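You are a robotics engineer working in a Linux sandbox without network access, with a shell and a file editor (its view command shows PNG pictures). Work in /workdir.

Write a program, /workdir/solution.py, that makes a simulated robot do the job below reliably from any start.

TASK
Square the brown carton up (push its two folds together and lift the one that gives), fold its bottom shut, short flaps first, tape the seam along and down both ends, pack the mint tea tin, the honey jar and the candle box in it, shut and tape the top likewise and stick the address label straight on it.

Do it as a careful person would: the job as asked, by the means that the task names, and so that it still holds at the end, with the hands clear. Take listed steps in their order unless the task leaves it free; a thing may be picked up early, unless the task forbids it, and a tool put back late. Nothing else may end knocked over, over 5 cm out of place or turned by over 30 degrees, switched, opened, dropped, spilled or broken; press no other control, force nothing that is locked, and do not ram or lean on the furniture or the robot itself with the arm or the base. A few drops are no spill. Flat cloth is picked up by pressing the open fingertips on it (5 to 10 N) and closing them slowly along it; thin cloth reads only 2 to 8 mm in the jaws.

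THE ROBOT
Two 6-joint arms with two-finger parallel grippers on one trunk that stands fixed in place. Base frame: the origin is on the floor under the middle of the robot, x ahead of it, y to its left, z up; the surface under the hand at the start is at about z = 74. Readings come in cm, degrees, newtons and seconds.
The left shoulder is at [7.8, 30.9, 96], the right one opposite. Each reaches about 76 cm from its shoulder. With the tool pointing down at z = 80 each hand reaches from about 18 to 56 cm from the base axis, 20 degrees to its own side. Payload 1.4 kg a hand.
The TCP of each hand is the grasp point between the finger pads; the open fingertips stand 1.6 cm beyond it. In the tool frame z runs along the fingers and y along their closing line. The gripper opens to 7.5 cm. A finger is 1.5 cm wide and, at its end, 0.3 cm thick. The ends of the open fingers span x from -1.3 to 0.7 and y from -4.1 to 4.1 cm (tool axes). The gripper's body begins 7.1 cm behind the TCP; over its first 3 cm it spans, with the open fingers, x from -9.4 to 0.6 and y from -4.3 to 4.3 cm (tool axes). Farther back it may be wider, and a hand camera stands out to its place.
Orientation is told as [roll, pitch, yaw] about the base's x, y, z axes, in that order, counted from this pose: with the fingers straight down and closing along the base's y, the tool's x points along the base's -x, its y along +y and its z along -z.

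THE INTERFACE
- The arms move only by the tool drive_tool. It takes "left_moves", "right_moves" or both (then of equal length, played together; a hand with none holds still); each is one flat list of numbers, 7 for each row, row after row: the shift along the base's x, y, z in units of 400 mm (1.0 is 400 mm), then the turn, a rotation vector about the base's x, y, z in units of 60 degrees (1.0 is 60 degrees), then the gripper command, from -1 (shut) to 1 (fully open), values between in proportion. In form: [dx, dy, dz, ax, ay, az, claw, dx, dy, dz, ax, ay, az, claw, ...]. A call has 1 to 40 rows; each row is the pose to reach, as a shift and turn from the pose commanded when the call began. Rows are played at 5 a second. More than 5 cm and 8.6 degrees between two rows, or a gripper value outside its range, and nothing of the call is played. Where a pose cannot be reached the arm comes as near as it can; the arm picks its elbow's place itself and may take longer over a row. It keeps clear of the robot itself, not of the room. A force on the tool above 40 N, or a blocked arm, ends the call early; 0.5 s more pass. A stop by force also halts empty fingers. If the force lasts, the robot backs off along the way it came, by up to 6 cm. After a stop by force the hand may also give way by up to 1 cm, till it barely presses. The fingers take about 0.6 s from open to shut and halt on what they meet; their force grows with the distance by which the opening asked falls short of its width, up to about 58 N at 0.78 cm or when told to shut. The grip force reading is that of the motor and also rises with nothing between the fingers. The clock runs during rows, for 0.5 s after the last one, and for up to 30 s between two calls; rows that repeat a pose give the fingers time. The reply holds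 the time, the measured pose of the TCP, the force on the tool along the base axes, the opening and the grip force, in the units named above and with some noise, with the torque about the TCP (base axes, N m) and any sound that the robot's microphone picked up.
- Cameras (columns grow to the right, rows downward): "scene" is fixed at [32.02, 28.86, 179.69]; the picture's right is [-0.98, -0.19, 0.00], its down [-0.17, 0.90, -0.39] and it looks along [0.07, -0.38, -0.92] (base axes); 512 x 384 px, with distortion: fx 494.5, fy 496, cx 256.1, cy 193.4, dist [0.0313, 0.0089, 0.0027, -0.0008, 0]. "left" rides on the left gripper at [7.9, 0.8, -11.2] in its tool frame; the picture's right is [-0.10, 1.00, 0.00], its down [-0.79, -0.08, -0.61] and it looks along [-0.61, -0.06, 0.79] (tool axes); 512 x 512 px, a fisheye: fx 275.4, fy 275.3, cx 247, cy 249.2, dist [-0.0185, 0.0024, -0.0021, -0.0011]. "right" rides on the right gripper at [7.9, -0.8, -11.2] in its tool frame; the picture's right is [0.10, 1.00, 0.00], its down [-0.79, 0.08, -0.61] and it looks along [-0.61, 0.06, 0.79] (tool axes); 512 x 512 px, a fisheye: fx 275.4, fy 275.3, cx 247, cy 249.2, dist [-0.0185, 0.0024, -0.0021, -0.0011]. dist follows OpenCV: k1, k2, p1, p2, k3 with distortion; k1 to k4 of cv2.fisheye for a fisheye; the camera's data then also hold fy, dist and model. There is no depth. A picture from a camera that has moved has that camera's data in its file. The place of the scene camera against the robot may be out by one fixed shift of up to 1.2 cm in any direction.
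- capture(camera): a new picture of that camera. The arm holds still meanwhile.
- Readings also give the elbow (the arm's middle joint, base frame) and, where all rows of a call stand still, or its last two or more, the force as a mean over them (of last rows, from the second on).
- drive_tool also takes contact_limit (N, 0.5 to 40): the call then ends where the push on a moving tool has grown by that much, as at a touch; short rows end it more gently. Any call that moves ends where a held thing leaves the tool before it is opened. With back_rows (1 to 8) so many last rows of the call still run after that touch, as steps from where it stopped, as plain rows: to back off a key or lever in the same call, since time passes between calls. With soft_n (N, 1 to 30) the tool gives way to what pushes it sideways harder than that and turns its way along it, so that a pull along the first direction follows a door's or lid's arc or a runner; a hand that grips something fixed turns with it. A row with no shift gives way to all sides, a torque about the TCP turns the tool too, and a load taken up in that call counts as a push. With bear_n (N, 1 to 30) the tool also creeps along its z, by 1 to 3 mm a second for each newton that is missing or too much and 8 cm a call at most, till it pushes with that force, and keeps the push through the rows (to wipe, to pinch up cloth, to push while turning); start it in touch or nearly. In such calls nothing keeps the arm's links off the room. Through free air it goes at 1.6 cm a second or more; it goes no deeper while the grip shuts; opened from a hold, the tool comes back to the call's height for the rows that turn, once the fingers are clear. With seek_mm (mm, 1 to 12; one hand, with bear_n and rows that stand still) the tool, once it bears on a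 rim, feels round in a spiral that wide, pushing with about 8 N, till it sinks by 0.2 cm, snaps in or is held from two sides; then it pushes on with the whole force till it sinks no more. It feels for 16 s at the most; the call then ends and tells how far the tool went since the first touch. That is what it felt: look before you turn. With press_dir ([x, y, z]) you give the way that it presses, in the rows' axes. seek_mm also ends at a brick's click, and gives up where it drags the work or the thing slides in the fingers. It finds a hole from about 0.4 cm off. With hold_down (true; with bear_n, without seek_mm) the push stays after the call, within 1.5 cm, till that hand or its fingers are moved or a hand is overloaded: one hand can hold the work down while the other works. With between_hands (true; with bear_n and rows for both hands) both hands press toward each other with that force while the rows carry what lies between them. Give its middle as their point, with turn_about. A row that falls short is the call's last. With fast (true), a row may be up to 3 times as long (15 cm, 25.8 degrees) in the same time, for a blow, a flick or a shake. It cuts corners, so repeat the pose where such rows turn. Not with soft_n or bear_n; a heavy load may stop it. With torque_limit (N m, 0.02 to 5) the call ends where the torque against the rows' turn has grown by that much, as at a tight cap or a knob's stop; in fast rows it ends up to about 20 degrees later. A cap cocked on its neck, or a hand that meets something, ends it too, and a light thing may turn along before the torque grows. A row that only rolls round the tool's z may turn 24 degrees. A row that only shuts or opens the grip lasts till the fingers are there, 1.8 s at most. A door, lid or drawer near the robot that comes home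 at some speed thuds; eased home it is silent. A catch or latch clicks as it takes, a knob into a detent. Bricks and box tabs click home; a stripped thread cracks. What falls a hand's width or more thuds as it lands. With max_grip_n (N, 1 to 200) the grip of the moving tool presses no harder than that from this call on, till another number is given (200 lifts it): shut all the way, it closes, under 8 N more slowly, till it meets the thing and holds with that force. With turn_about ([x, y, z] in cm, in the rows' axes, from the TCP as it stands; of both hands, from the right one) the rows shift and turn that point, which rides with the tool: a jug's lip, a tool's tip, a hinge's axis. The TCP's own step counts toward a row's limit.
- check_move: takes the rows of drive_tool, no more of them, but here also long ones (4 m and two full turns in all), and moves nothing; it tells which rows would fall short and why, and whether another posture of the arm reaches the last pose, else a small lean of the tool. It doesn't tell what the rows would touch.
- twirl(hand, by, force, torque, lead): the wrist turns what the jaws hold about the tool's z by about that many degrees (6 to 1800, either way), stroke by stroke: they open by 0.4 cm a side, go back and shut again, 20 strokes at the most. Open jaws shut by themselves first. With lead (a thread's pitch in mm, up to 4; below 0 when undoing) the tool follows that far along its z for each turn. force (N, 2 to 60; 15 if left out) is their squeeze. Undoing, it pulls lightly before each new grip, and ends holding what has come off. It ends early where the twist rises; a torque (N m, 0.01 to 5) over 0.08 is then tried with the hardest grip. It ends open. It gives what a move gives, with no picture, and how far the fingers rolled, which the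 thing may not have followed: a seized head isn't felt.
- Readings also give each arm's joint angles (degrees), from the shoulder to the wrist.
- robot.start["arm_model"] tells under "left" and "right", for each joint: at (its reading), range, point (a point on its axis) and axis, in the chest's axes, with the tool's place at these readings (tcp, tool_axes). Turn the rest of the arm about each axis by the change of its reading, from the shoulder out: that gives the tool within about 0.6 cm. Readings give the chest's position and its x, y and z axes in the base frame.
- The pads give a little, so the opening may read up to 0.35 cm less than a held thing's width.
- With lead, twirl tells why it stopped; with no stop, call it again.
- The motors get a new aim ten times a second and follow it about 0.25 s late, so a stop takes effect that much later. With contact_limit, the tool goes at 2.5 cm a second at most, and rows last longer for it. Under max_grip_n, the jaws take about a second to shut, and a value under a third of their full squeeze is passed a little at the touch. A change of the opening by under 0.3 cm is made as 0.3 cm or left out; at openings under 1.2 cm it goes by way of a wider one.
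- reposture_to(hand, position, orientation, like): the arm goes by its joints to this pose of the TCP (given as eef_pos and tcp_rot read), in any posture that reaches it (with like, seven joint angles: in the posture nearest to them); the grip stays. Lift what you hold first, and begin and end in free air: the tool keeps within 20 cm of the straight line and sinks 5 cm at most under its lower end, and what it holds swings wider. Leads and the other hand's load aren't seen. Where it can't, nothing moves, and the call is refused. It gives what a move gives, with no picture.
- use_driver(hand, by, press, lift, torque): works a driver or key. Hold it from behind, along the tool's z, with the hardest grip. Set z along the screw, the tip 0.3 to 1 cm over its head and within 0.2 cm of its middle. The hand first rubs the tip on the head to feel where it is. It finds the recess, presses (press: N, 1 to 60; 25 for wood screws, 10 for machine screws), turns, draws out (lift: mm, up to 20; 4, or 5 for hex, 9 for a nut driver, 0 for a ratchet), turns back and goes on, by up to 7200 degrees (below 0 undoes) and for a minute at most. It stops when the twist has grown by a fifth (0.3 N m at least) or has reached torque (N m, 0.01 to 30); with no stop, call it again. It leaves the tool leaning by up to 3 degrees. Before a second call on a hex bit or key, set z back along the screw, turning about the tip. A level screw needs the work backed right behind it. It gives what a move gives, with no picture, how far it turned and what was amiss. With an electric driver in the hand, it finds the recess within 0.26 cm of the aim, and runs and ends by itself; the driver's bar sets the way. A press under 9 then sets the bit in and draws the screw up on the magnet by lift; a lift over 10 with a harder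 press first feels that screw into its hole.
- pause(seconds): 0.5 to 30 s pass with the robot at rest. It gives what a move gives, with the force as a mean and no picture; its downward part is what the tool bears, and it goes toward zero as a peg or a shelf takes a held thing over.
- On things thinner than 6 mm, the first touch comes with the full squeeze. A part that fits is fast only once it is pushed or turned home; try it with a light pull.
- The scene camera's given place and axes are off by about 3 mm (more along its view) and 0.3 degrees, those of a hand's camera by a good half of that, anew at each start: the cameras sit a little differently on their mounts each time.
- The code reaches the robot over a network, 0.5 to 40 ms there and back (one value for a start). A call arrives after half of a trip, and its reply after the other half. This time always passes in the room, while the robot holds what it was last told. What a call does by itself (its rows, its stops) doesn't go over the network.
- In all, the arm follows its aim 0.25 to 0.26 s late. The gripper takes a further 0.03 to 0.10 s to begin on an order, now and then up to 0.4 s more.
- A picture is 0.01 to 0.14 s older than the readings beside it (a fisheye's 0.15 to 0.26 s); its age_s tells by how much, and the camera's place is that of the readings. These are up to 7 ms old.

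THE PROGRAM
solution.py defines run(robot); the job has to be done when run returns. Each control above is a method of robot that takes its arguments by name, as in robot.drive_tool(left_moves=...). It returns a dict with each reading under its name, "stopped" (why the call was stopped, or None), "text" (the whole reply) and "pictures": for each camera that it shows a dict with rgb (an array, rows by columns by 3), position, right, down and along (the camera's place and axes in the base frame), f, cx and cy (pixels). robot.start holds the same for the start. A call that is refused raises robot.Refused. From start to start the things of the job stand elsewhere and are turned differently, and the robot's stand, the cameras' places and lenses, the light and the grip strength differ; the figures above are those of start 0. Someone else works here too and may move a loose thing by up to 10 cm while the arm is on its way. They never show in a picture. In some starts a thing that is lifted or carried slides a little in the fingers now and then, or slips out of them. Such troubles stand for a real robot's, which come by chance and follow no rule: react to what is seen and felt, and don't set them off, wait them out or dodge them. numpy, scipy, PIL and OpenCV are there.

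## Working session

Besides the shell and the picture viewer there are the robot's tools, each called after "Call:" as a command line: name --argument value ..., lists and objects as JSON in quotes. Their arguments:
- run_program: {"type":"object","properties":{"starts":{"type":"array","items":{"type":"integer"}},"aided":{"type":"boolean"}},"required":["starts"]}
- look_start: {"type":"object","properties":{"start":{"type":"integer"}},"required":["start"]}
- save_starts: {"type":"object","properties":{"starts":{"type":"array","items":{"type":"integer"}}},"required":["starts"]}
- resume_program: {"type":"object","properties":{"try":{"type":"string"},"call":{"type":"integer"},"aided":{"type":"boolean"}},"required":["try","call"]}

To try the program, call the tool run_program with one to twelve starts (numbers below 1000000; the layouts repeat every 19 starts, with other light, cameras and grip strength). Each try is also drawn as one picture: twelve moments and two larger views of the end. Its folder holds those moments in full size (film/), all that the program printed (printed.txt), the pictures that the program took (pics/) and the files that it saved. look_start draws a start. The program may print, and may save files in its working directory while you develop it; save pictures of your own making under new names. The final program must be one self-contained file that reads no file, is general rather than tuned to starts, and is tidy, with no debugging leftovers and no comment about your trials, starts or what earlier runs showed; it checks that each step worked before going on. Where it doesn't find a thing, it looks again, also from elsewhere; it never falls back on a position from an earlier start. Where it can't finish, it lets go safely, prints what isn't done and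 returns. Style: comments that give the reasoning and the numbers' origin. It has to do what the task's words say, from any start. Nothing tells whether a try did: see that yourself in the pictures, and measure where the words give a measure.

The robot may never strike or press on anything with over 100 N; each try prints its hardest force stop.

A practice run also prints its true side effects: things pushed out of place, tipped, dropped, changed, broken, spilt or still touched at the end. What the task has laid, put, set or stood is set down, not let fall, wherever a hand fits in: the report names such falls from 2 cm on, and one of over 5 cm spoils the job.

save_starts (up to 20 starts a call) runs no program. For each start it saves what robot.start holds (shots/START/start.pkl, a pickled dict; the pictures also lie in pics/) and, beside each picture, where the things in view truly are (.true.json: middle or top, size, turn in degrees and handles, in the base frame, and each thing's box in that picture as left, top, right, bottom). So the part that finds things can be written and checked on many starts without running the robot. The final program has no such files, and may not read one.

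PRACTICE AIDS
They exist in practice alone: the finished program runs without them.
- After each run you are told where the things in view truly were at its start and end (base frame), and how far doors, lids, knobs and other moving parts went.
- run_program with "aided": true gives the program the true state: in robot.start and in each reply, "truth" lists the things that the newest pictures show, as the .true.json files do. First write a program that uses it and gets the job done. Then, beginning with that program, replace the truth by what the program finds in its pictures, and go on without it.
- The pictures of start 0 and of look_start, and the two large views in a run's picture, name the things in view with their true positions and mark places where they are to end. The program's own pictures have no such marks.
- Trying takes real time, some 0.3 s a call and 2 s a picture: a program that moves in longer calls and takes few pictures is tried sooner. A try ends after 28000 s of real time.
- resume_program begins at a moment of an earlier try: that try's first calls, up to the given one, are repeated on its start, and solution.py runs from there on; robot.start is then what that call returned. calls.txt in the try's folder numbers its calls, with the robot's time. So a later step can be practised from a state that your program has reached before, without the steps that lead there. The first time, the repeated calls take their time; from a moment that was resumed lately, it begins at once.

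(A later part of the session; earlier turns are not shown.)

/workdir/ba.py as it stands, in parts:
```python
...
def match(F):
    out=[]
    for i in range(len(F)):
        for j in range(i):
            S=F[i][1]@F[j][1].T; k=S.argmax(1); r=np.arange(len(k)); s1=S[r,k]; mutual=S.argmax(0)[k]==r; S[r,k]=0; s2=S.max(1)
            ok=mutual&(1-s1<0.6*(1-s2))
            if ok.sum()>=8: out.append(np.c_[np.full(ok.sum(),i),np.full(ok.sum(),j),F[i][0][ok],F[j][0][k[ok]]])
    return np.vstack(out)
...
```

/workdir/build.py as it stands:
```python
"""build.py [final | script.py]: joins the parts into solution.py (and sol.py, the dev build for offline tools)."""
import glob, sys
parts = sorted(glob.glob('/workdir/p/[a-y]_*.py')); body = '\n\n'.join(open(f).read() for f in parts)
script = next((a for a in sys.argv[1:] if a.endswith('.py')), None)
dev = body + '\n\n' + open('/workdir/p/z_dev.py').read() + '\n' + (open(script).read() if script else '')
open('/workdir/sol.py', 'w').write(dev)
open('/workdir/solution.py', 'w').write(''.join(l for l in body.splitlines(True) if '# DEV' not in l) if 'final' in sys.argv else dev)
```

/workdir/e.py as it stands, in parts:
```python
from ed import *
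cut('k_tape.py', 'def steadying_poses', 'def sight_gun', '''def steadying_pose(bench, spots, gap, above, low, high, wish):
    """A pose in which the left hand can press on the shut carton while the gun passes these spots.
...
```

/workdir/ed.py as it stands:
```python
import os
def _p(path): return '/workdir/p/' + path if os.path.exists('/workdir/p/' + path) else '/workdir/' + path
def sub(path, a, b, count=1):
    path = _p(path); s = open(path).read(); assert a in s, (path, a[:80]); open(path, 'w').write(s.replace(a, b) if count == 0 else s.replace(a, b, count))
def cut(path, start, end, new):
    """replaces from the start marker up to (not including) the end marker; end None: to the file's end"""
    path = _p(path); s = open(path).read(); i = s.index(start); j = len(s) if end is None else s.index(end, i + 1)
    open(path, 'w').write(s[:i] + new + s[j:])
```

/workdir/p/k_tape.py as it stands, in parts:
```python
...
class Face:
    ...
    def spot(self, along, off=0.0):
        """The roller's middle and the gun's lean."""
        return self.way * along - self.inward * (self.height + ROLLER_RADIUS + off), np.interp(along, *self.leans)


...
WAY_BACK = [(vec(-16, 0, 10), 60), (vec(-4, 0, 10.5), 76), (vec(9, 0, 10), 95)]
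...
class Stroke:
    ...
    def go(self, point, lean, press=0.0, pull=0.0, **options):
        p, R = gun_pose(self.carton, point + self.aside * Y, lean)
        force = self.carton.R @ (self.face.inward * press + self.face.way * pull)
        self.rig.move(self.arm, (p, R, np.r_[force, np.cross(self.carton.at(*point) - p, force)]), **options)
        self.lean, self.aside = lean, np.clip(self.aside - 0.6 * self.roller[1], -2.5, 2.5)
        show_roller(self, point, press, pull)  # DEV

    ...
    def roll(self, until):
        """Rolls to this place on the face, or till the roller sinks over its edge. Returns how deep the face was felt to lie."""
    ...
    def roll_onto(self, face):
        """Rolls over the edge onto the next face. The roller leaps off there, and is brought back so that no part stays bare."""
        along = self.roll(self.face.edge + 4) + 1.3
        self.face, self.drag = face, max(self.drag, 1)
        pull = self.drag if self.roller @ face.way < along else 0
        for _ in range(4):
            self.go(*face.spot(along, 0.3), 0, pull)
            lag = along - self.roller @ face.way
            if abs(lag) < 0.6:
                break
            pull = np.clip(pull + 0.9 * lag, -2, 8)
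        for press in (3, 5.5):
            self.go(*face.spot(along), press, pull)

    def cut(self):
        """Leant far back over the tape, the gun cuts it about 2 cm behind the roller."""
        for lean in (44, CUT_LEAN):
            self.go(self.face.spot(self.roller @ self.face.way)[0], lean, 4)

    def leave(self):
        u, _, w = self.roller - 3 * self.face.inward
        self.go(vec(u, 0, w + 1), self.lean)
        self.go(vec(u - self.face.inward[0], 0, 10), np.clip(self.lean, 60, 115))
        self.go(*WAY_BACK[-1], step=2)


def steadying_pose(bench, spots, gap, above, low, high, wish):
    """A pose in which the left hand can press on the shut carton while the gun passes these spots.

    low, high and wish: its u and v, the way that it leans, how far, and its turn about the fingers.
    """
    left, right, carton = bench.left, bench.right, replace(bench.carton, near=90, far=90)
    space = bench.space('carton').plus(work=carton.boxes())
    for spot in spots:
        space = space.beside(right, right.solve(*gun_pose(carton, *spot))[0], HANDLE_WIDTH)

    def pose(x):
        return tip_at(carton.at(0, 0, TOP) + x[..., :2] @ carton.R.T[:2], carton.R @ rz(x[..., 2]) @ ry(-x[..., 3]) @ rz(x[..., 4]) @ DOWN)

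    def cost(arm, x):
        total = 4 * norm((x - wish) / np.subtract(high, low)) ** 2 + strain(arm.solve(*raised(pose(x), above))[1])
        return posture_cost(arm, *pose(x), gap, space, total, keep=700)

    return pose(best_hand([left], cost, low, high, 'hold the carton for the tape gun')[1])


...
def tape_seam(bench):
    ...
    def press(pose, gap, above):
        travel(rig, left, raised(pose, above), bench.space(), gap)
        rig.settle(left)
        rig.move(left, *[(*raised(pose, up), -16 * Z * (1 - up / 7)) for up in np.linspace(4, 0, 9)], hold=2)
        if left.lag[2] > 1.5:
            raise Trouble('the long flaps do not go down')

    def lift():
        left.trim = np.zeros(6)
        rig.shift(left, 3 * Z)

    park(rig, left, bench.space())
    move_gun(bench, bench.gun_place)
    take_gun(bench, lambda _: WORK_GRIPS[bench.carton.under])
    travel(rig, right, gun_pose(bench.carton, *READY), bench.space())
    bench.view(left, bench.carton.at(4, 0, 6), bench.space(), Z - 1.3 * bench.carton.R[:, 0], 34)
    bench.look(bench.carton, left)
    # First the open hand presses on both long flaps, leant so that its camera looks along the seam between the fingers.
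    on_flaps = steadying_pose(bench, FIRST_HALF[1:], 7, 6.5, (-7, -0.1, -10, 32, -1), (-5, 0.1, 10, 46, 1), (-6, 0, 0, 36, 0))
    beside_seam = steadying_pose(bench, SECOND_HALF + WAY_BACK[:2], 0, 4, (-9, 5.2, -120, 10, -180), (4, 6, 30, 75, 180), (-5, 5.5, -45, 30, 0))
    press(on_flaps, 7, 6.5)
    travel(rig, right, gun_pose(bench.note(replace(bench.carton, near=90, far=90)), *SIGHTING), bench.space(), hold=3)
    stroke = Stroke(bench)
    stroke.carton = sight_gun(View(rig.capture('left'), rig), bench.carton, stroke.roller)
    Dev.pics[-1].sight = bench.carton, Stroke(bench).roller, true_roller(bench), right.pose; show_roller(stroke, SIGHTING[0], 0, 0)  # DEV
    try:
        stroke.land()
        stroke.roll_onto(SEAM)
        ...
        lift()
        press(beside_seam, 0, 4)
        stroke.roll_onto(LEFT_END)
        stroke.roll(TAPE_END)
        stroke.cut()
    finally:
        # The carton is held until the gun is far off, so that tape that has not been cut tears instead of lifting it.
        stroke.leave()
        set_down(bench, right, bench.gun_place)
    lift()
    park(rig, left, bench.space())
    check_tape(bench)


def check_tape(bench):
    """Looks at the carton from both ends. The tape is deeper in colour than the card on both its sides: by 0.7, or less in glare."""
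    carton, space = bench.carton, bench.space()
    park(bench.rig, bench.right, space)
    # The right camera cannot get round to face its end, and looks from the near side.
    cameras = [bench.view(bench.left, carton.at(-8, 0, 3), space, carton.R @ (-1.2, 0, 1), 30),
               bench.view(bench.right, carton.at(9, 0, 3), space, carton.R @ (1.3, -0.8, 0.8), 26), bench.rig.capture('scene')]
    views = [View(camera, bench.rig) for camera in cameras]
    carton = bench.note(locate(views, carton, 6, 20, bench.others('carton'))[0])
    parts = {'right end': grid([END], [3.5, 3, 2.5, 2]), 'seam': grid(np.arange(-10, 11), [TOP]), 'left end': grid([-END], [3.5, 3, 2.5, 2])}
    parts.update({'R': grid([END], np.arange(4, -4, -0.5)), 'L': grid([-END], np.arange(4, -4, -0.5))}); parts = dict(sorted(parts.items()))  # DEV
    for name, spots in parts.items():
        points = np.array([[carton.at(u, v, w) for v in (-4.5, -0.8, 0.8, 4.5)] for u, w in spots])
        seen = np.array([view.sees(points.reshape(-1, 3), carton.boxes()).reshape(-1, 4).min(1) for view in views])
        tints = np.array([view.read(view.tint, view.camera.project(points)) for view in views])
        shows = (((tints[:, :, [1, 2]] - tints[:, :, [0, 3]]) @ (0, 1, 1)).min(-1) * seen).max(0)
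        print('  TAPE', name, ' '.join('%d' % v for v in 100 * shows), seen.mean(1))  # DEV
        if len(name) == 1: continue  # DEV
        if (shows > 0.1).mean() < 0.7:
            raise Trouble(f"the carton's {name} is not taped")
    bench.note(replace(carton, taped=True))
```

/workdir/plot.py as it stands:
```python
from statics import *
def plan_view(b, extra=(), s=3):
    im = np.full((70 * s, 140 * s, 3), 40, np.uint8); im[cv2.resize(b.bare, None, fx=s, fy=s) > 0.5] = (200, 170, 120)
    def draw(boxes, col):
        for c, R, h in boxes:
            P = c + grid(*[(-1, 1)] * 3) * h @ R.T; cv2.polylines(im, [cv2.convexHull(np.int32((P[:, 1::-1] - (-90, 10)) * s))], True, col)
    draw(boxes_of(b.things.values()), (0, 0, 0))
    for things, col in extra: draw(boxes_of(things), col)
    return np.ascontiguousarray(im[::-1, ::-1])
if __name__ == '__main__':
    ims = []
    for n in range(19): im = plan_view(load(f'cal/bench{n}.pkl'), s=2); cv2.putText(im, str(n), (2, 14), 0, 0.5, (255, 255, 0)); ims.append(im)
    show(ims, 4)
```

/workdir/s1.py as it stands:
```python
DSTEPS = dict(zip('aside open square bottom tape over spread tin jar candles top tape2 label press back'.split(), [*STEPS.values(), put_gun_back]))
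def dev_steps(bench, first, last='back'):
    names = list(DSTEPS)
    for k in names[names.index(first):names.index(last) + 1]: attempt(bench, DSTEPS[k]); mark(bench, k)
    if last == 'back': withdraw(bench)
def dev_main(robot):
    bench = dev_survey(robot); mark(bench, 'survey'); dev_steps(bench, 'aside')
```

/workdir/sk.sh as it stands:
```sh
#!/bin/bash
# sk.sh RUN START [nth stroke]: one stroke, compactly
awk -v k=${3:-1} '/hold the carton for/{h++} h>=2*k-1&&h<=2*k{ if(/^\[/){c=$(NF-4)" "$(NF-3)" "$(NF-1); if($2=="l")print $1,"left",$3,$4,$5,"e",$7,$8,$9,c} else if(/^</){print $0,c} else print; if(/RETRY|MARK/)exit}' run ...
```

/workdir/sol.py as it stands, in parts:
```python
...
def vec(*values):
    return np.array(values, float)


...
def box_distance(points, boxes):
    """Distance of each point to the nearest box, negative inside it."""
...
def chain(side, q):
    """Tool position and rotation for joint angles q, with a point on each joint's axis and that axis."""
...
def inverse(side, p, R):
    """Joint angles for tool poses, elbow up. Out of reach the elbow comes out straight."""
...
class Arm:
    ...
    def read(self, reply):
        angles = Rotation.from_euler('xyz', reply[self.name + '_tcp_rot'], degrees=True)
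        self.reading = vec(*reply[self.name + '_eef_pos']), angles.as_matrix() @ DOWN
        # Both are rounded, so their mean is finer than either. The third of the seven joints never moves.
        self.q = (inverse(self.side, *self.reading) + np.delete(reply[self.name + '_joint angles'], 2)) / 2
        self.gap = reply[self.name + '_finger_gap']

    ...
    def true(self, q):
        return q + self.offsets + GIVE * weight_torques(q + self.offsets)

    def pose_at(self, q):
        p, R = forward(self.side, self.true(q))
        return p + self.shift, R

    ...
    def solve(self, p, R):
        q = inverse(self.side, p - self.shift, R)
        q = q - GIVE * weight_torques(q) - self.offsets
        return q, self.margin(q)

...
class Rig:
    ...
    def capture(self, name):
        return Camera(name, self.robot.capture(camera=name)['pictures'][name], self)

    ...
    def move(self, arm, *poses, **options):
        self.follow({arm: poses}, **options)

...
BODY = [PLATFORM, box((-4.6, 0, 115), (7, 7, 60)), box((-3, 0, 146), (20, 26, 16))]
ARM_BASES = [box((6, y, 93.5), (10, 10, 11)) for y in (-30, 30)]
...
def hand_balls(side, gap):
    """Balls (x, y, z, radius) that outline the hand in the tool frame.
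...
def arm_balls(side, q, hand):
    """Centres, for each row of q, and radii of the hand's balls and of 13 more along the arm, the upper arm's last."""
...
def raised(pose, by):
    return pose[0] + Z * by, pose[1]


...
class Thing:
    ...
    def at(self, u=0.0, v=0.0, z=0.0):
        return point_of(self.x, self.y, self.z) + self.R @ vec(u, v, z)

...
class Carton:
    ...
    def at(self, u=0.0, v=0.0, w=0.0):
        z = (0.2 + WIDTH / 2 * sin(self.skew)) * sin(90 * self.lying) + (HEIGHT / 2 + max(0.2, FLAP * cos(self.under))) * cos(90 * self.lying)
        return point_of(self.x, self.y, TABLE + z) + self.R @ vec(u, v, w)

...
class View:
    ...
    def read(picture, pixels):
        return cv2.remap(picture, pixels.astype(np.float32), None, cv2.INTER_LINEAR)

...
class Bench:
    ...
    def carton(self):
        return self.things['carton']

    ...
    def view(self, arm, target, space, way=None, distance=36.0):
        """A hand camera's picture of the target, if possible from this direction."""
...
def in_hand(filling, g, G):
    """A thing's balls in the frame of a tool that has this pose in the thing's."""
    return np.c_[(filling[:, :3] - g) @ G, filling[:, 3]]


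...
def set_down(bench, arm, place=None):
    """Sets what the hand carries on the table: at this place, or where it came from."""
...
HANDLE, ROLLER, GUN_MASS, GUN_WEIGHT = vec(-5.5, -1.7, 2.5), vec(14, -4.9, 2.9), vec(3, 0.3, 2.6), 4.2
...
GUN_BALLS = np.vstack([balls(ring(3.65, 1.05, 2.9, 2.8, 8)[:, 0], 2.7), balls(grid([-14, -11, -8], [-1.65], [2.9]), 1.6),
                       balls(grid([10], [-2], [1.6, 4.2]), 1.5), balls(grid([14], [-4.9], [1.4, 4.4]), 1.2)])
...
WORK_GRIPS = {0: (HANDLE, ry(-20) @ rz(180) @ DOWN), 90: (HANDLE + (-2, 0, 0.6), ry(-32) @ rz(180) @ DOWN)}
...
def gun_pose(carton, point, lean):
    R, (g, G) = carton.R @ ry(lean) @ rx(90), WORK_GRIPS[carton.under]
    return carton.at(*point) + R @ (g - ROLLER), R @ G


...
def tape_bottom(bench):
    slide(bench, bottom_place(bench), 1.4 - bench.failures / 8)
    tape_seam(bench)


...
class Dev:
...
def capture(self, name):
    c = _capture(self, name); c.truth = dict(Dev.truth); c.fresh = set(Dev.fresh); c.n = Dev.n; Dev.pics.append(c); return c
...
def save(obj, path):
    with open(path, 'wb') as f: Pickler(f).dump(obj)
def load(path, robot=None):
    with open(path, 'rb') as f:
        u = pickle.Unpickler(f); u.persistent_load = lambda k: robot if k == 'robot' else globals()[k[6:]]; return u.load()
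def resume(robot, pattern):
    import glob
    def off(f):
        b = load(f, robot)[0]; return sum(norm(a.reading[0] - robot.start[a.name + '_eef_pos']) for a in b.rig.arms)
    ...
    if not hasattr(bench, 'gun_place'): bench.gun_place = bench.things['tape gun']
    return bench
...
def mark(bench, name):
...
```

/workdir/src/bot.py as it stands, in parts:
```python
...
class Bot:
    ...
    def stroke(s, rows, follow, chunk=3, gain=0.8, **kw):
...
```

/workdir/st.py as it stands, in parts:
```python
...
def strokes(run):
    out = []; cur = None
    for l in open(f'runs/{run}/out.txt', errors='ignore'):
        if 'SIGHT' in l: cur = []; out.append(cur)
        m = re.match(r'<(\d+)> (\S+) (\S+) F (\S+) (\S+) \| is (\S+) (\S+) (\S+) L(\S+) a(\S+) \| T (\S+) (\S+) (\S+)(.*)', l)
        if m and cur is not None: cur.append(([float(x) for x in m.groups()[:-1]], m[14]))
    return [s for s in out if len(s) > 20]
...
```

```bash
cd /workdir; cat > e1.py <<'E'
from plot import *
import re,glob
def strokes(run):
    for d in sorted(glob.glob(f'runs/{run}_start*')):
        cur=None; stage='bottom'; out=[]
        for l in open(d+'/out.txt'):
            if l.startswith('MARK'): stage=l.split()[1]
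            if 'LOOK carton' in l: c=[float(v) for v in l.split()[2:5]]
            if 'SIGHT' in l: cur=[]; out.append((d,stage,c,cur))
            m=re.match(r'<(\d+)> \S+ \S+ F (\S+) (\S+) \| is (\S+) (\S+) (\S+) L(\d+) a(\S+) \| T (\S+) (\S+) (\S+)',l)
            if m and cur is not None: cur.append([float(v) for v in m.groups()])
        yield from out
if __name__=='__main__':
  for d,stage,c,rows in strokes(111):
    b=load(f'{d}/state_{stage}.pkl')[0]; car=replace(b.carton,x=c[0],y=c[1],yaw=c[2]); a=b.right
    print(d[-2:],stage,c,'off',a.offsets)
    if d[-2:] in('37','24','31'):
      for r in rows:
        if r[1]==0 and (r[6]<65 or r is rows[0]):
            q,m=a.solve(*gun_pose(car,vec(*r[3:6]),r[6])); print('    L%d'%r[6],q.round(),'m%.0f'%m,vec(*r[8:])-r[3:6])
E
python3 e1.py | head -70
```

```text
24 bottom [38.5, -20.4, -55.5] off [ 0.1 -0.  -0.3 -2.2 -1.4  0.2]
    L110 [-29.  25.  68.  44.  28. -22.] m23 [-0.3  0.5 -0.1]
    L37 [ 87.  -1. 128.  -5. 157. -28.] m20 [-0.3  1.2 -0.4]
    L37 [ 86.  -1. 126.  -5. 156. -28.] m20 [-0.4  1.1 -0.4]
    L56 [ 76. -13. 130.   1. 142. -15.] m35 [-0.9  1.6 -0.5]
    L60 [ 76. -15. 108.  25. 140. -11.] m37 [-1.2  1.6 -0.3]
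24 top [38.2, -20.4, -57.5] off [ 0.1 -0.  -0.3 -2.2 -1.4  0.2]
    L111 [-30.  31.  64.  62.  34. -38.] m25 [-0.2  0.1 -0.7]
    L38 [ 88.  18. 109.  32. 161.  10.] m15 [ 0.5 -0.7 -0.9]
    L37 [ 88.  19. 107.  33. 161.   8.] m15 [ 0.2 -0.5 -1. ]
    L37 [ 87.  18. 107.  32. 161.   7.] m15 [ 0.3 -0.6 -0.8]
    L36 [ 88.  19. 107.  32. 162.   7.] m15 [ 0.4 -0.6 -0.8]
    L57 [ 82.   6. 119.  20. 148.  11.] m28 [-0.2 -0.1 -1.1]
27 bottom [36.1, -22.7, -57.2] off [ 0.6  0.3 -0.9 -1.6  2.3  4.5]
27 top [38.5, -20.4, -58.1] off [ 0.6  0.3 -0.9 -1.6  2.3  4.5]
29 bottom [38.4, -20.5, -55.6] off [ 0.2  0.1  0.1  0.8  0.  -1.4]
29 top [39.0, -20.4, -58.9] off [ 0.2  0.1  0.1  0.8  0.  -1.4]
30 bottom [37.1, -25.9, -59.1] off [ 0.2  0.1  0.6  0.9 -0.5 -0.2]
30 top [39.1, -20.8, -58.6] off [ 0.2  0.1  0.6  0.9 -0.5 -0.2]
31 bottom [38.5, -20.9, -54.6] off [ 0.4 -0.8 -0.3  0.7  1.7  2.6]
    L111 [-31.  31.  59.  49.  23. -27.] m19 [ 0.   0.  -0.2]
    L37 [ 88.  -6. 130.  -5. 154. -29.] m20 [ 0.1  1.2 -0.2]
    L37 [ 88.  -6. 129.  -4. 154. -29.] m20 [ 0.2  1.  -0.1]
    L36 [ 88.  -5. 130.  -5. 155. -30.] m20 [-0.1  1.  -0.2]
    L55 [ 80. -17. 133.   1. 141. -16.] m33 [-0.9  1.5 -0.2]
    L60 [ 77. -19. 109.  26. 138. -13.] m37 [-1.1  1.5 -0.2]
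31 top [38.7, -20.3, -57.5] off [ 0.4 -0.8 -0.3  0.7  1.7  2.6]
    L110 [-31.  35.  55.  65.  31. -41.] m21 [-0.2  0.3  0. ]
    L39 [ 87.  16. 110.  29. 157.   6.] m18 [-0.1  0.3  0. ]
    L36 [ 87.  17. 110.  29. 159.   4.] m16 [0.  0.4 0.1]
    L56 [ 80.   0. 121.  20. 144.   5.] m30 [-0.3  0.4 -0.1]
    L60 [ 78.  -5. 100.  42. 141.   5.] m34 [-0.5  0.4 -0.1]
37 bottom [38.8, -24.6, -58.6] off [-0.3  0.2 -0.1  9.5 -2.  -1.6]
    L111 [-38.  28.  57.  51.  24. -30.] m19 [-0.1  0.3  0.4]
    L36 [ 90.  -9. 129.  -2. 163. -18.] m13 [-1.2 -1.1  0.8]
    L36 [ 90. -10. 129.  -2. 163. -18.] m13 [-1.1 -1.1  0.7]
    L54 [ 82. -22. 133.  -0. 151.  -8.] m26 [-0.7 -0.3  0.1]
    L59 [ 80. -23. 108.  25. 147.  -5.] m29 [-0.7  0.  -0.2]
37 bottom [37.9, -24.9, -62.3] off [-0.3  0.2 -0.1  9.5 -2.  -1.6]
    L111 [-38.  23.  65.  40.  27. -23.] m21 [0.2 0.2 0.5]
37 bottom [37.7, -24.4, -62.4] off [-0.3  0.2 -0.1  9.5 -2.  -1.6]
    L111 [-40.  20.  69.  42.  26. -26.] m20 [-0.4  0.   0.4]
    L36 [ 89.  -4. 124.   4. 165. -11.] m11 [-1.5 -2.1  1. ]
    L36 [ 89.  -4. 123.   3. 165. -12.] m11 [-1.7 -2.2  0.8]
    L35 [ 85.  -9. 120.   4. 162. -21.] m14 [-2.4 -1.6  0.7]
    L59 [ 73. -25. 110.  23. 145.  -7.] m32 [-1.8 -0.7 -0.2]
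37 bottom [37.9, -24.8, -62.1] off [-0.3  0.2 -0.1  9.5 -2.  -1.6]
    L111 [-39.  22.  67.  43.  25. -26.] m20 [-0.3  0.   0.5]
    L37 [ 88.  -4. 129.  -6. 164. -14.] m13 [-1.8 -2.   0.9]
    L35 [ 88.  -4. 130.  -6. 165. -15.] m11 [-1.7 -2.1  0.9]
    L35 [ 85.  -7. 133. -12. 162. -22.] m15 [-4.2 -1.1  0.6]
    L59 [ 73. -26. 110.  23. 144.  -8.] m32 [-3.5  0.  -0.1]
```

```bash
cd /workdir; cat > e2.py <<'E'
from e1 import *
for run in (110,111):
  for d,stage,c,rows in strokes(run):
    try: b=load(f'{d}/state_{stage}.pkl')[0]
    except Exception as e: continue
    car=replace(b.carton,x=c[0],y=c[1],yaw=c[2]); a=b.right; g,G=WORK_GRIPS[car.under]
    def roller(q):
        p,R=a.pose_at(q); return (p+R@((ROLLER-g)@G)-car.at())@car.R
    rr=[r for r in rows if r[1]==0 and r[6]<40]
    if not rr: continue
    r=rr[-1] if rr[-1][5]>2 else rr[0]; q,m=a.solve(*gun_pose(car,vec(*r[3:6]),r[6])); a.held=in_hand(GUN_BALLS,g,G)
    cen,rad=arm_balls(a.side,a.true(q[None]),np.vstack([hand_balls(a.side,2.17),a.held])); dist=box_distance(cen+a.shift,BODY+ARM_BASES[1:])[0]-rad
    mid=[x for x in rows if 72<x[6]<92 and x[1]>0][-1]
    print(d[5:],stage,q.round(),'err',vec(*r[8:])-r[3:6]-(vec(*mid[8:])-mid[3:6]),'room %.1f'%dist.min(),dist.argmin()-len(rad), 'wrist',chain(a.side,a.true(q))[2][4]+a.shift)
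    if d[-2:]=='37' and c[2]>-60: print(np.array([roller(q+e)-roller(q) for e in np.eye(6)]).T*10)
E
python3 e2.py; grep -a -n "call 61[5-9]\|^61[5-9]" runs/111_start37/calls.txt | cut -c1-300
```

```text
111_start24 bottom [ 86.  -1. 126.  -5. 156. -28.] err [-0.2 -0.  -0.3] room 4.1 -11 wrist [  7.7   0.5 110.1]
111_start24 top [ 88.  19. 107.  32. 162.   7.] err [ 0.2 -0.5 -0.2] room 3.0 -10 wrist [  7.    6.  105.1]
111_start27 bottom [ 89.  -6. 130.   2. 157. -27.] err [-0.1  0.1 -0.1] room 2.9 -11 wrist [  5.7  -0.8 109.6]
111_start27 top [ 85.  16. 110.  28. 158.  -1.] err [-0.1 -0.1 -0.3] room 3.9 -10 wrist [  8.1   6.2 105.2]
111_start29 bottom [ 89.  -4. 127.  -4. 158. -24.] err [-0.1  0.  -0.3] room 4.1 -11 wrist [  7.3   0.4 110.1]
111_start29 top [ 87.  18. 107.  32. 161.  10.] err [-0.3  0.  -0.4] room 4.8 -10 wrist [  8.8   6.3 105.5]
111_start30 bottom [ 89. -11. 132.   4. 161. -20.] err [-0.3  0.1 -0. ] room 4.6 -32 wrist [  7.3  -3.4 110. ]
111_start30 top [ 87.  17. 107.  31. 161.   9.] err [-0.2  0.3 -0.2] room 4.7 -10 wrist [  8.8   6.  105.6]
111_start31 bottom [ 88.  -5. 130.  -5. 155. -30.] err [ 0.   0.  -0.3] room 4.2 -11 wrist [  7.2  -0.5 109.6]
111_start31 top [ 87.  17. 110.  29. 159.   4.] err [ 0.1  0.  -0.1] room 3.9 -10 wrist [  7.9   5.8 104.8]
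111_start37 bottom [ 90. -10. 129.  -2. 163. -18.] err [-1.3 -1.6  0.5] room 6.1 -32 wrist [  8.9  -2.1 109.3]
[[-4.9  0.8  4.7  3.6  3.  -2.8]
 [-0.4 -0.5 -2.9 -2.2 -1.2  0.2]
 [ 0.  -2.5 -3.2  1.   2.5 -2.9]]
111_start37 bottom [ 85.  -9. 120.   4. 162. -21.] err [-2.1 -1.7  0.5] room 7.9 -11 wrist [ 11.5  -1.  113.5]
111_start37 bottom [ 88.  -4. 129.  -6. 164. -14.] err [-1.5 -2.2  0.5] room 6.7 -11 wrist [ 10.1  -0.5 106.9]
615:615 636.9 s drive_tool
616:616 636.9 s check_move
617:617 637.6 s drive_tool
618:618 637.7 s check_move
619:619 639.0 s drive_tool
```

```bash
cd /workdir; grep -a "TAPE [LRs]" runs/111_start{24,27,29,30,31}/out.txt | sed 's/runs.111_start//; s/.out.txt: *TAPE//' | cut -c1-110
```

```text
24 L 81 77 77 74 74 75 74 75 75 74 62 15 0 0 0 0 [1. 0. 0.]
24 R 63 63 61 61 61 60 60 59 58 59 33 3 0 0 0 0 [0. 1. 0.]
24 seam 73 73 73 73 73 72 73 72 72 73 73 73 72 72 73 73 73 73 73 11 0 [0.9 1.  0.9]
27 L 76 75 75 75 74 75 74 74 75 73 40 3 0 0 0 0 [1. 0. 0.]
27 R 15 33 43 35 31 34 33 32 34 34 35 31 19 6 0 0 [0. 1. 0.]
27 seam 73 73 74 73 73 74 74 73 72 72 72 73 72 73 74 58 56 57 57 57 59 [0.7 1.  1. ]
27 L 74 73 74 72 72 72 70 70 70 70 69 70 68 66 68 69 [1. 0. 1.]
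27 R 65 64 63 64 65 63 63 66 67 63 66 64 65 61 62 66 [0. 1. 0.]
27 seam 70 71 70 72 72 72 72 72 73 73 73 52 53 53 54 54 53 53 53 53 54 [0.6 1.  1. ]
29 L 76 76 75 74 75 76 75 73 76 66 20 0 0 0 0 0 [1.  0.  0.3]
29 R 36 33 30 31 36 37 42 44 45 44 22 1 0 0 0 0 [0. 1. 0.]
29 seam 72 72 71 73 73 71 74 75 75 71 72 73 52 54 53 54 54 54 55 54 51 [0.6 1.  1. ]
29 L 70 71 69 72 68 70 64 66 68 70 68 69 70 68 67 66 [1. 0. 1.]
29 R 62 65 64 63 62 60 61 64 63 63 63 63 61 61 62 62 [0.  1.  0.1]
29 seam 73 71 72 72 74 72 72 75 73 73 74 75 75 75 74 74 73 73 74 72 52 [1. 1. 1.]
30 L 75 76 74 73 75 76 75 74 74 70 34 2 0 0 0 0 [1. 0. 0.]
30 R 43 47 46 46 46 46 47 45 46 41 25 6 0 0 0 0 [0. 1. 0.]
30 seam 75 74 74 74 74 74 73 72 74 72 72 73 72 71 72 73 0 0 0 0 0 [0.8 1.  0. ]
30 L 75 74 73 73 72 71 72 72 72 71 69 71 72 71 70 71 [1. 0. 0.]
30 R 66 65 63 63 61 62 62 64 65 64 62 65 63 63 62 62 [0. 1. 0.]
30 seam 70 68 68 68 69 69 67 68 67 68 68 69 71 71 72 71 0 0 0 0 0 [0.8 1.  0. ]
31 L 77 75 76 72 75 76 74 72 72 73 72 36 0 0 0 0 [1. 0. 0.]
31 R 48 50 51 48 51 54 53 52 56 53 37 8 0 0 0 0 [0. 1. 0.]
31 seam 74 74 74 74 74 74 74 74 74 75 74 73 73 74 74 74 74 74 72 57 57 [0.9 1.  0.8]
31 L 70 72 73 71 70 71 73 71 73 71 71 72 72 67 67 66 [1. 0. 0.]
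31 R 68 66 67 62 66 60 64 69 64 65 65 64 65 61 66 64 [0.  1.  0.1]
31 seam 72 73 73 72 74 73 74 74 75 74 74 74 76 74 54 53 54 53 56 57 53 [0.7 1.  1. ]
```

```bash
cd /workdir; cp -r p p_bak_ctx8; grep -a "6.3 F 3.0" runs/111_start{24,27,29,30,31}/out.txt | sed 's/runs.111_start//; s/.out.txt//' | awk '{print $1,$2,$6,"is",$9,"T",$16}' | tr '\n' ';'; python3 - <<'E'
from ed import *
sub('k_tape.py','''        rig.move(left, *[(*raised(pose, up), -16 * Z * (1 - up / 7)) for up in np.linspace(4, 0, 9)], hold=2)
''','''        # The fingers touch before they press, or the soft wrist would swing them aside.
        rig.move(left, *[(*pose, -force * Z) for force in range(0, 17, 2)], step=0.7, hold=2)
''')
sub('k_tape.py','(-9, 5.2, -120, 10, -180)','(-8, 5.2, -120, 10, -180)')
sub('k_tape.py','self.roll(self.face.edge + 4) + 1.3','self.roll(self.face.edge + 4) + 1.7')
sub('k_tape.py','self.go(*face.spot(along), press, pull)','self.go(*face.spot(along), press, max(pull, 0))')
cut('k_tape.py','        u, _, w = self.roller - 3 * self.face.inward','\n\ndef steadying_pose','''        u, _, w = self.face.spot(self.roller @ self.face.way, 3)[0]
        self.go(vec(u, 0, w + 1), self.lean)
        self.go(vec(u, 0, 10), np.clip(self.lean, 60, 115))
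        self.go(*WAY_BACK[-1], step=2)
''')
sub('k_tape.py','''        set_down(bench, right, bench.gun_place)
    lift()
''','''        set_down(bench, right, bench.gun_place)
        lift()
''')
cut('k_tape.py','    # The right camera cannot get round','    views = [View','''    cameras = [bench.rig.capture('scene'), bench.view(bench.left, carton.at(-8, 0, 3), space, carton.R @ (-1.2, 0, 1), 30)]
    # The right camera cannot get round to face its end, and looks from the near side.
    cameras.append(bench.view(bench.right, carton.at(9, 0, 3), space, carton.R @ (1.3, -0.8, 0.8), 26))
''')
E
cat > x1.py <<'E'
exec(open('/workdir/s1.py').read())
_show = show_roller
def show_roller(stroke, want, press, pull):
    _show(stroke, want, press, pull); b = stroke.bench; r = Dev.reply
    if stroke.lean < 72:
        print('    Q', b.right.q.round(1), 'cmd-q', (inverse(-1, *b.right.command) - b.right.q).round(1), 'F', r['right_force'], 'gap', b.right.gap, 'Llag', b.left.lag, Dev.fresh.get('red tape gun', {}).get('handles'), b.right.pose[0])
        if press == 0 and stroke.lean < 40 or press == 3:
            for c in ('left', 'right', 'scene'): b.rig.capture(c)
def dev_main(robot):
    bench = resume(robot, '111_start37/state_bottom.pkl')
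    tape_bottom(bench); mark(bench, 'tape')
E
python3 build.py x1.py
```

```text
24:<592> 9.7 0.0 is 9.9 T 9.8;24:<1419> 9.4 -0.7 is 9.0 T 8.5;27:<570> 9.9 0.0 is 10.4 T 10.2;27:<1522> 9.3 0.0 is 9.7 T 9.6;29:<661> 9.5 0.0 is 9.5 T 9.4;29:<1447> 9.4 0.0 is 9.4 T 9.3;30:<558> 9.9 0.0 is 10.0 T 9.6;30:<1357> 9.6 0.0 is 9.6 T 9.4;31:<595> 9.6 0.0 is 9.5 T 9.4;31:<1373> 9.5 0.0 is 9.6 T 9.5;
```

Call:
resume_program --try "111_start37" --call 505 --aided true

```text
start 37: the program ran to its end; ended at 695 s after 179 calls; force stops 0; side effects: none; picture: runs/112_start37/film.png
truly, at the start (base frame, cm): brown carton middle [40.7, -8.1, 74.2], turned -85.0 degrees; mint tea tin middle [31.5, 24.4, 78.0], turned -90.0 degrees; brown carton inside top [36.5, -8.5, 81.8], turned -85.0 degrees; honey jar middle [31.5, 17.0, 77.8], turned -90.0 degrees; candle box middle [31.5, 9.6, 77.1], turned 0.0 degrees; address label middle [49.4, 17.0, 81.5], turned -90.0 degrees; brown carton front bottom flap middle [32.1, -8.8, 74.2], turned to 0.0 degrees (shut 90.0, open 0.0); brown carton left bottom flap middle [32.2, -5.3, 74.8], turned to 0.0 degrees (shut 90.0, open 0.0); brown carton back bottom flap middle [33.3, -23.8, 75.1], turned to 0.0 degrees (shut 90.0, open 0.0); brown carton left wall middle [40.4, -4.6, 74.8], turned to 2.0 degrees (shut 90.0, open 0.0); brown carton back wall middle [41.9, -23.1, 75.1], turned to 178.0 degrees (shut 90.0, open 0.0); brown carton left top flap middle [48.7, -4.0, 74.8], turned to 0.0 degrees (shut 90.0, open 0.0); brown carton front top flap middle [49.3, -7.5, 74.2], turned to 0.0 degrees (shut 90.0, open 0.0); brown carton back top flap middle [50.5, -22.4, 75.1], turned to 0.0 degrees (shut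 90.0, open 0.0); gift tray middle [31.5, 17.0, 74.7], turned -90.0 degrees; leaflet middle [69.0, -15.0, 87.3], turned -90.0 degrees
truly, at the end (base frame, cm): brown carton middle [33.1, -28.7, 86.4], turned -58.0 degrees; mint tea tin middle [31.5, 24.4, 78.0], turned -90.0 degrees; brown carton inside top [39.6, -24.7, 90.6], turned -58.0 degrees; honey jar middle [31.5, 17.0, 77.8], turned -90.0 degrees; candle box middle [31.5, 9.6, 77.1], turned 0.0 degrees; address label middle [49.4, 17.0, 81.5], turned -90.0 degrees; brown carton right bottom flap middle [43.7, -31.2, 90.2], turned to 99.1 degrees (shut 90.0, open 0.0); brown carton front bottom flap middle [36.3, -26.7, 91.2], turned to 90.2 degrees (shut 90.0, open 0.0); brown carton right wall middle [45.6, -34.4, 86.4], turned to 87.9 degrees (shut 90.0, open 0.0); brown carton back bottom flap middle [43.1, -23.1, 91.3], turned to 89.4 degrees (shut 90.0, open 0.0); brown carton left bottom flap middle [35.7, -18.7, 90.8], turned to 89.9 degrees (shut 90.0, open 0.0); brown carton left wall middle [33.8, -15.4, 86.4], turned to 87.9 degrees (shut 90.0, open 0.0); brown carton back wall middle [46.4, -21.1, 86.4], turned to 92.1 degrees (shut 90.0, open 0.0); brown carton right top flap middle [45.6, -34.4, 78.2], turned to 0.9 degrees (shut 90.0, open 0.0); brown carton front top flap middle [33.1, -28.7, 77.8], turned to 1.2 degrees (shut 90.0, open 0.0); brown carton left top flap middle [33.8, -15.3, 78.2], turned to -1.3 degrees (shut 90.0, open 0.0)
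truly, parts that move: brown carton front bottom flap turns from 90 (shut) to 0 (open) degrees: 0 at the start, -53.3 to 90.4 on the way, 90.2 at the end; brown carton left bottom flap turns from 90 (shut) to 0 (open) degrees: 0 at the start, -6.9 to 148.1 on the way, 89.9 at the end; brown carton back bottom flap turns from 90 (shut) to 0 (open) degrees: 0 at the start, -51.2 to 90.4 on the way, 89.4 at the end; brown carton left wall turns from 90 (shut) to 0 (open) degrees: 2 at the start, 2 to 135 on the way, 87.9 at the end; brown carton back wall turns from 90 (shut) to 0 (open) degrees: 178 at the start, 45 to 178 on the way, 92.1 at the end; brown carton left top flap turns from 90 (shut) to 0 (open) degrees: 0 at the start, -1.8 to 0 on the way, -1.3 at the end; brown carton front top flap turns from 90 (shut) to 0 (open) degrees: 0 at the start, -1 to 5.2 on the way, 1.2 at the end; brown carton back top flap turns from 90 (shut) to 0 (open) degrees: 0 at the start, -0.2 to 1.9 on the way, 1.3 at the end
wall 213 cpu 6
```

```bash
cd /workdir; W=170 ./sk.sh 112 37 1 | sed 's/t90 !! heard://' | awk 'NR<9 || /left|Q |TAPE/ || NR>33'; ls runs/112_start37/pics | grep png | tail -16
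```

```text
 m 30 c 5.1  hand  left [-6.1  0.  -0.4 39.4  0. ] 0
 m 31 c 2.0  hand  left [ -6.7   5.5 -38.4  55.9  32.9] 1
[534] left 35.7 -19.3 98.0 e -0.3 -0.2 -0.1 32.9 -28.9 y-58
[536] left 35.7 -19.3 98.0 e -0.1 -0.1 -0.1 32.9 -28.9 y-58
[538] left 35.7 -19.3 98.0 e -0.0 -0.0 -0.0 32.9 -28.9 y-58
[540] left 35.7 -19.3 91.5 e 0.1 -0.5 -0.1 33.0 -28.8 y-59
  SIGHT seam -0.0 0.0 roller [0.3 6.2] 0.61
<543> 15.5 7.5 F 0.0 0.0 | is 15.6 0.3 7.0 L111 a0.0 | T 15.4 0.9 7.4  33.0 -28.8 y-59
[585] left 35.7 -19.3 94.5 e 0.2 -0.4 0.8 33.1 -28.7 y-58
[587] left 40.2 -16.0 95.5 e 0.5 0.3 -0.8 33.1 -28.7 y-58
[589] left 40.1 -16.0 95.5 e 0.3 0.0 -0.1 33.1 -28.7 y-58
[591] left 40.1 -16.0 95.5 e -0.0 -0.3 0.1 33.1 -28.7 y-58
[593] left 40.1 -15.9 95.5 e 0.0 -0.2 0.1 33.1 -28.7 y-58
[595] left 40.2 -16.0 91.5 e -0.5 0.0 -0.2 33.0 -28.7 y-58
<597> -0.1 6.3 F 5.5 0.5 | is -0.8 -0.1 6.3 L88 a-0.0 | T -0.3 0.4 6.4 rip 
<599> -1.6 6.3 F 5.5 0.1 | is -1.8 0.0 6.3 L81 a-0.0 | T -1.3 0.6 6.4  33.0 -28.7 y-58
<601> -3.1 6.3 F 5.5 -0.1 | is -3.5 0.0 6.3 L75 a-0.0 | T -3.2 0.8 6.4 rip 
<603> -4.6 6.3 F 5.5 -0.4 | is -4.6 0.3 6.3 L66 a-0.2 | T -4.6 0.4 6.5 rip 
    Q [ 39.5 -42.2 125.1  15.7 106.6 -18.3] cmd-q [ 0.8 -0.4  1.3  0.8  2.1 -0. ] F [3.1, -0.2, 3.6] gap 2.18 Llag [-0.4 -0.  -0.1] [[34.3, -15.6, 115.6]] [ 34.4 -16.2 11
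<605> -6.1 6.3 F 5.5 -0.4 | is -6.3 -0.2 6.2 L58 a-0.1 | T -6.5 -0.4 6.5 rip 
    Q [ 60.1 -39.7 127.5  13.3 129.  -18.5] cmd-q [ 0.3  0.3  1.3 -0.2  1.3 -0. ] F [1.8, -0.4, 2.5] gap 2.18 Llag [-0.5 -0.  -0.1] [[31.0, -11.5, 114.4]] [ 31.7 -12.7 11
<607> -7.6 6.3 F 5.5 -0.5 | is -7.0 -0.4 6.3 L48 a0.2 | T -6.7 -0.4 6.6  33.0 -28.7 y-58
    Q [ 73.6 -32.7 129.3   9.2 145.2 -20.5] cmd-q [ 0.5  0.5  0.9 -1.4  0.4  1. ] F [0.7, -0.4, 2.3] gap 2.18 Llag [-0.5 -0.  -0.2] [[29.0, -7.9, 112.3]] [ 29.7  -9.5 109
<609> -9.1 6.3 F 5.5 -0.1 | is -9.0 0.2 6.2 L40 a0.1 | T -9.1 -0.2 6.4 rip 
    Q [ 82.3 -22.9 129.3   3.1 155.1 -22.4] cmd-q [ 0.6  0.4 -0.2 -2.3  0.2  1.5] F [1.4, -2.5, -0.3] gap 2.18 Llag [-0.5 -0.  -0.2] [[26.8, -3.7, 110.3]] [ 27.9  -5.7 10
<611> -9.8 6.3 F 4.0 -0.0 | is -9.7 0.1 6.2 L38 a0.0 | T -9.8 -0.5 6.6  33.0 -28.7 y-58
    Q [ 85.  -19.6 129.2   1.8 158.2 -22.8] cmd-q [ 0.4  0.3 -1.6 -1.9  1.   0.8] F [-0.1, -3.8, -2.4] gap 2.18 Llag [-0.5 -0.  -0.2] [[25.5, -2.4, 109.5]] [ 27.1  -4.6 1
<613> -10.5 6.3 F 4.0 0.0 | is -10.9 0.3 5.8 L38 a-0.1 | T -11.2 -0.4 6.4  33.0 -28.7 y-58
    Q [ 86.2 -18.  128.2   1.9 158.5 -21.2] cmd-q [ 0.3  0.2 -1.9  0.7  1.5  1.6] F [3.2, -2.4, -4.2] gap 2.18 Llag [-0.5 -0.  -0.2] [[24.7, -1.5, 109.5]] [ 26.5  -3.7 10
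<615> -11.2 6.3 F 4.0 -0.3 | is -12.4 0.0 4.6 L40 a-0.1 | T -13.0 -0.6 5.0  33.0 -28.7 y-58
    Q [ 87.3 -16.5 127.2   4.2 158.1 -16.8] cmd-q [ 0.3  0.  -2.2  0.5  3.3 -1.3] F [2.7, -4.8, -7.4] gap 2.18 Llag [-0.5 -0.  -0.2] [[24.0, -0.8, 108.9]] [ 25.9  -3.  10
<617> -12.7 3.3 F 0.0 1.0 | is -12.9 -0.1 2.6 L37 a-0.1 | T -13.8 -1.2 3.3  33.0 -28.7 y-58
    Q [ 89.6 -10.4 129.7  -1.2 161.7 -16.7] cmd-q [ 0.7  0.2 -0.3 -1.3  4.6 -1.9] F [1.8, 0.2, -0.9] gap 2.18 Llag [-0.5 -0.  -0.2] [[22.6, 0.7, 106.0]] [ 25.1  -1.8 103.
<622> -12.7 3.3 F 0.0 0.3 | is -12.7 -0.2 2.7 L36 a0.1 | T -13.6 -1.3 3.4  33.0 -28.7 y-58
    Q [ 89.8 -10.1 129.8  -1.1 162.4 -16.7] cmd-q [ 0.  -0.1 -0.4 -1.5  3.5 -4. ] F [-1.2, 0.1, -2.0] gap 2.18 Llag [-0.5 -0.  -0.2] [[22.5, 0.7, 105.9]] [ 25.1  -1.8 103
<627> -12.7 3.3 F 0.0 -0.2 | is -12.5 -0.1 3.1 L35 a0.1 | T -13.5 -1.2 3.7  33.0 -28.7 y-58
    Q [ 89.7 -10.1 129.7  -1.8 162.5 -18.2] cmd-q [-0.3 -0.1 -0.4 -1.2  2.7 -3.4] F [-1.7, -1.0, -1.9] gap 2.18 Llag [-0.5 -0.  -0.2] [[22.6, 0.8, 106.0]] [ 25.2  -1.8 10
<632> -12.4 3.3 F 3.0 0.0 | is -11.6 -0.3 3.4 L34 a0.3 | T -12.9 -1.2 4.1  33.0 -28.7 y-58
    Q [ 89.  -10.3 130.   -1.3 162.3 -19.4] cmd-q [-0.7 -1.8  0.5  0.9  5.2 -5.5] F [-3.6, 5.8, -2.9] gap 2.18 Llag [-0.5 -0.  -0.1] [[22.6, 0.5, 106.0]] [ 25.5  -2.2 103
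<637> -12.4 3.3 F 5.5 0.0 | is -11.3 -0.2 3.2 L34 a0.4 | T -12.8 -1.4 4.1  33.0 -28.7 y-58
    Q [ 88.4 -10.2 130.1  -1.3 161.8 -19.6] cmd-q [-0.9 -0.6  0.8  3.1  7.9 -8.2] F [-0.1, 2.7, -4.3] gap 2.18 Llag [-0.5 -0.  -0.1] [[22.6, 0.5, 106.0]] [ 25.8  -2.3 103
<639> -12.4 1.7 F 5.5 1.0 | is -11.3 -0.1 2.2 L33 a0.5 | T -12.9 -1.1 3.1 rip 
    Q [ 88.5  -9.2 132.6  -5.8 162.  -20.8] cmd-q [-1.3  0.3  1.3  2.7  6.7 -6.4] F [-4.7, 3.5, -0.6] gap 2.18 Llag [-0.5 -0.  -0.1] [[22.7, 0.6, 104.8]] [ 25.8  -2.2 101
<641> -12.4 0.2 F 5.5 1.3 | is -11.4 -0.0 0.8 L33 a0.5 | T -13.0 -1.1 1.6  33.0 -28.7 y-58
    Q [ 88.6  -7.8 135.   -9.9 162.  -21.2] cmd-q [-1.4  0.4  1.5  2.6  6.4 -5.9] F [-3.9, 3.2, 0.0] gap 2.18 Llag [-0.5 -0.  -0.1] [[22.7, 0.6, 103.5]] [ 25.8  -2.1 100.
<643> -12.4 -1.3 F 5.5 1.7 | is -11.3 0.0 -0.9 L33 a0.5 | T -12.9 -1.1 -0.0 rip 
    Q [ 88.5  -5.8 137.8 -14.7 162.  -21.3] cmd-q [-1.3  0.3  1.2  3.3  6.1 -5.4] F [-4.7, 3.4, -0.4] gap 2.18 Llag [-0.5 -0.  -0.1] [[22.7, 0.6, 101.7]] [25.8 -2.2 98.8]
<645> -12.4 -0.9 F 4.0 0.0 | is -11.5 0.1 -0.3 L42 a0.4 | T -12.8 -0.8 0.3  33.0 -28.7 y-58
    Q [ 85.2 -15.5 137.7  -9.3 158.4 -16.3] cmd-q [-1.4 -1.1  0.   4.6  4.  -5.4] F [-4.4, 5.0, -4.4] gap 2.18 Llag [-0.5 -0.  -0.1] [[24.5, -1.7, 104.9]] [ 26.9  -4.1 10
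<647> -12.4 -0.3 F 4.0 0.0 | is -12.1 0.1 -0.1 L54 a0.4 | T -13.1 -0.5 0.2 snap 
    Q [ 78.2 -27.1 136.7  -0.6 148.1 -10.4] cmd-q [-1.7 -1.3 -0.9  2.6  4.4 -6.8] F [-4.0, 3.8, -6.0] gap 2.19 Llag [-0.4 -0.  -0.1] [[27.3, -4.7, 107.6]] [ 28.3  -6.6 10
<649> -15.4 0.9 F 0.0 0.0 | is -15.2 0.3 0.8 L54 a0.2 | T -15.5 -0.2 0.8  33.1 -28.7 y-58
    Q [ 82.6 -21.8 130.6   3.3 150.5  -7. ] cmd-q [ 0.4  0.  -2.5 -0.3  3.6 -0.8] F [1.7, -3.4, -6.1] gap 2.19 Llag [-0.4 -0.  -0.1] [[26.1, -2.4, 108.2]] [ 26.9  -3.9 10
<651> -15.4 10.0 F 0.0 0.0 | is -15.2 0.3 10.1 L59 a0.0 | T -15.6 -0.1 9.9  33.1 -28.7 y-58
    Q [ 79.5 -23.5 108.5  24.5 147.   -5. ] cmd-q [-0.5 -0.4 -2.1 -0.7  0.7 -0.9] F [-0.3, -3.1, -7.6] gap 2.19 Llag [-0.4 -0.  -0.1] [[27.4, -4.0, 118.1]] [ 27.6  -5.3 1
<653> 9.0 10.0 F 0.0 0.0 | is 9.5 -0.0 10.0 L94 a0.0 | T 9.5 0.2 10.2  33.1 -28.7 y-58
  LOOK tape gun 39.3 -58.5 14.0  moved 0.3 -0.4 -1.3 score 0.66 err -0.3 -0.7 0.0 -1.0
[673] left 40.1 -16.0 94.5 e -0.2 0.1 0.2 33.1 -28.7 y-58
[675] left 27.0 45.4 103.1 e 0.1 0.1 0.0 33.1 -28.7 y-58
[680] left 32.3 -8.3 103.2 e -0.3 -0.1 -0.0 33.1 -28.7 y-58
  TAPE L 79 74 75 75 76 74 74 72 72 71 70 36 2 0 0 0 [0. 1. 0.]
  TAPE R 9 31 27 26 28 29 31 34 36 40 42 28 7 0 0 0 [0. 0. 1.]
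  TAPE left end 74 75 75 76 [0. 1. 0.]
  TAPE right end 31 27 26 28 [0. 0. 1.]
  TAPE seam 73 74 73 73 74 72 74 73 74 73 74 74 73 75 73 74 7 0 0 0 0 [0.  0.8 0.8]
MARK tape call 684 cpu 6 clock None
667_right.png
668_scene.png
671_left.png
672_right.png
673_scene.png
676_left.png
677_right.png
678_scene.png
681_left.png
682_right.png
683_scene.png
718_right.png
719_scene.png
726_scene.png
729_left.png
732_right.png
```

```bash
cd /workdir; cat > e3.py <<'E'
from plot import *
import json,glob
P=load('runs/112_start37/pics.pkl'); F=sorted(glob.glob('runs/112_start37/pics/*_right.json')); F=[f for f in F if int(f.split('/')[-1][:3])>505]
R=[c for c in P if c.name=='right']; print(len(F),len(R))
b=load('runs/112_start37/state_tape.pkl')[0]; print(b.right.shift,b.left.shift,b.rig.scene_shift,b.left.offsets,b.gauge)
for f,c in zip(F[-len(R):],R):
    d=json.load(open(f)); u,_,vt=np.linalg.svd(np.column_stack([d['right'],d['down'],d['along']])); Rt=u@vt@c.given[1].T; p=vec(*d['position'])-Rt@c.given[0]
    print(f[-14:],c.postures['right'][0],inverse(-1,p,Rt)-c.postures['right'][0],p)
E
python3 e3.py; python3 - <<'E'
from PIL import Image
im=Image.new('RGB',(1536,512))
for i,n in enumerate(['671_left','672_right','673_scene']): im.paste(Image.open(f'/workdir/runs/112_start37/pics/{n}.png'),(512*i,0))
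im.save('/workdir/v/a.png')
E
```

```text
7 7
[ 2.8  0.1 -1. ] [ 0.   0.7 -0.2] [-0.2 -0.1 -1.6] [ 0.5 -0.3 -0.5  1.9  0.2 -2.9] [-1.   0.6  0.  -0. ]
559_right.json [-65.3  29.  103.4  33.9  72.1 101.3] [-0.1  0.  -0.  -0.1  0.1  0.2] [ 32.2 -65.3  86. ]
667_right.json [ 89.4 -10.4 129.7  -1.1 161.6 -16.9] [ 0.1  0.1  0.  -0.1  0.1  0.1] [ 22.4  -0.5 106.1]
672_right.json [ 89.8 -10.2 129.8  -1.1 162.4 -16.5] [-0.  -0.   0.1 -0.1 -0.  -0.1] [ 22.3  -0.6 106. ]
677_right.json [ 89.8 -10.1 129.7  -1.8 162.5 -18. ] [-0.2  0.1  0.  -0.1 -0.1 -0.2] [ 22.4  -0.6 106.2]
682_right.json [ 89.1 -10.2 130.   -1.3 162.4 -19.2] [-0.2 -0.1  0.  -0.1 -0.2 -0.3] [ 22.8  -1.  106.1]
718_right.json [-64.6  28.5 102.3  34.6  72.9 102.2] [-0.1 -0.   0.1 -0.   0.1  0.2] [ 32.7 -65.5  86.7]
732_right.json [-23.2  -0.4  99.8  65.6  55.1 -98.8] [ 0.1  0.1 -0.  -0.  -0.1 -0.2] [ 39.4 -37.7 101.8]
```

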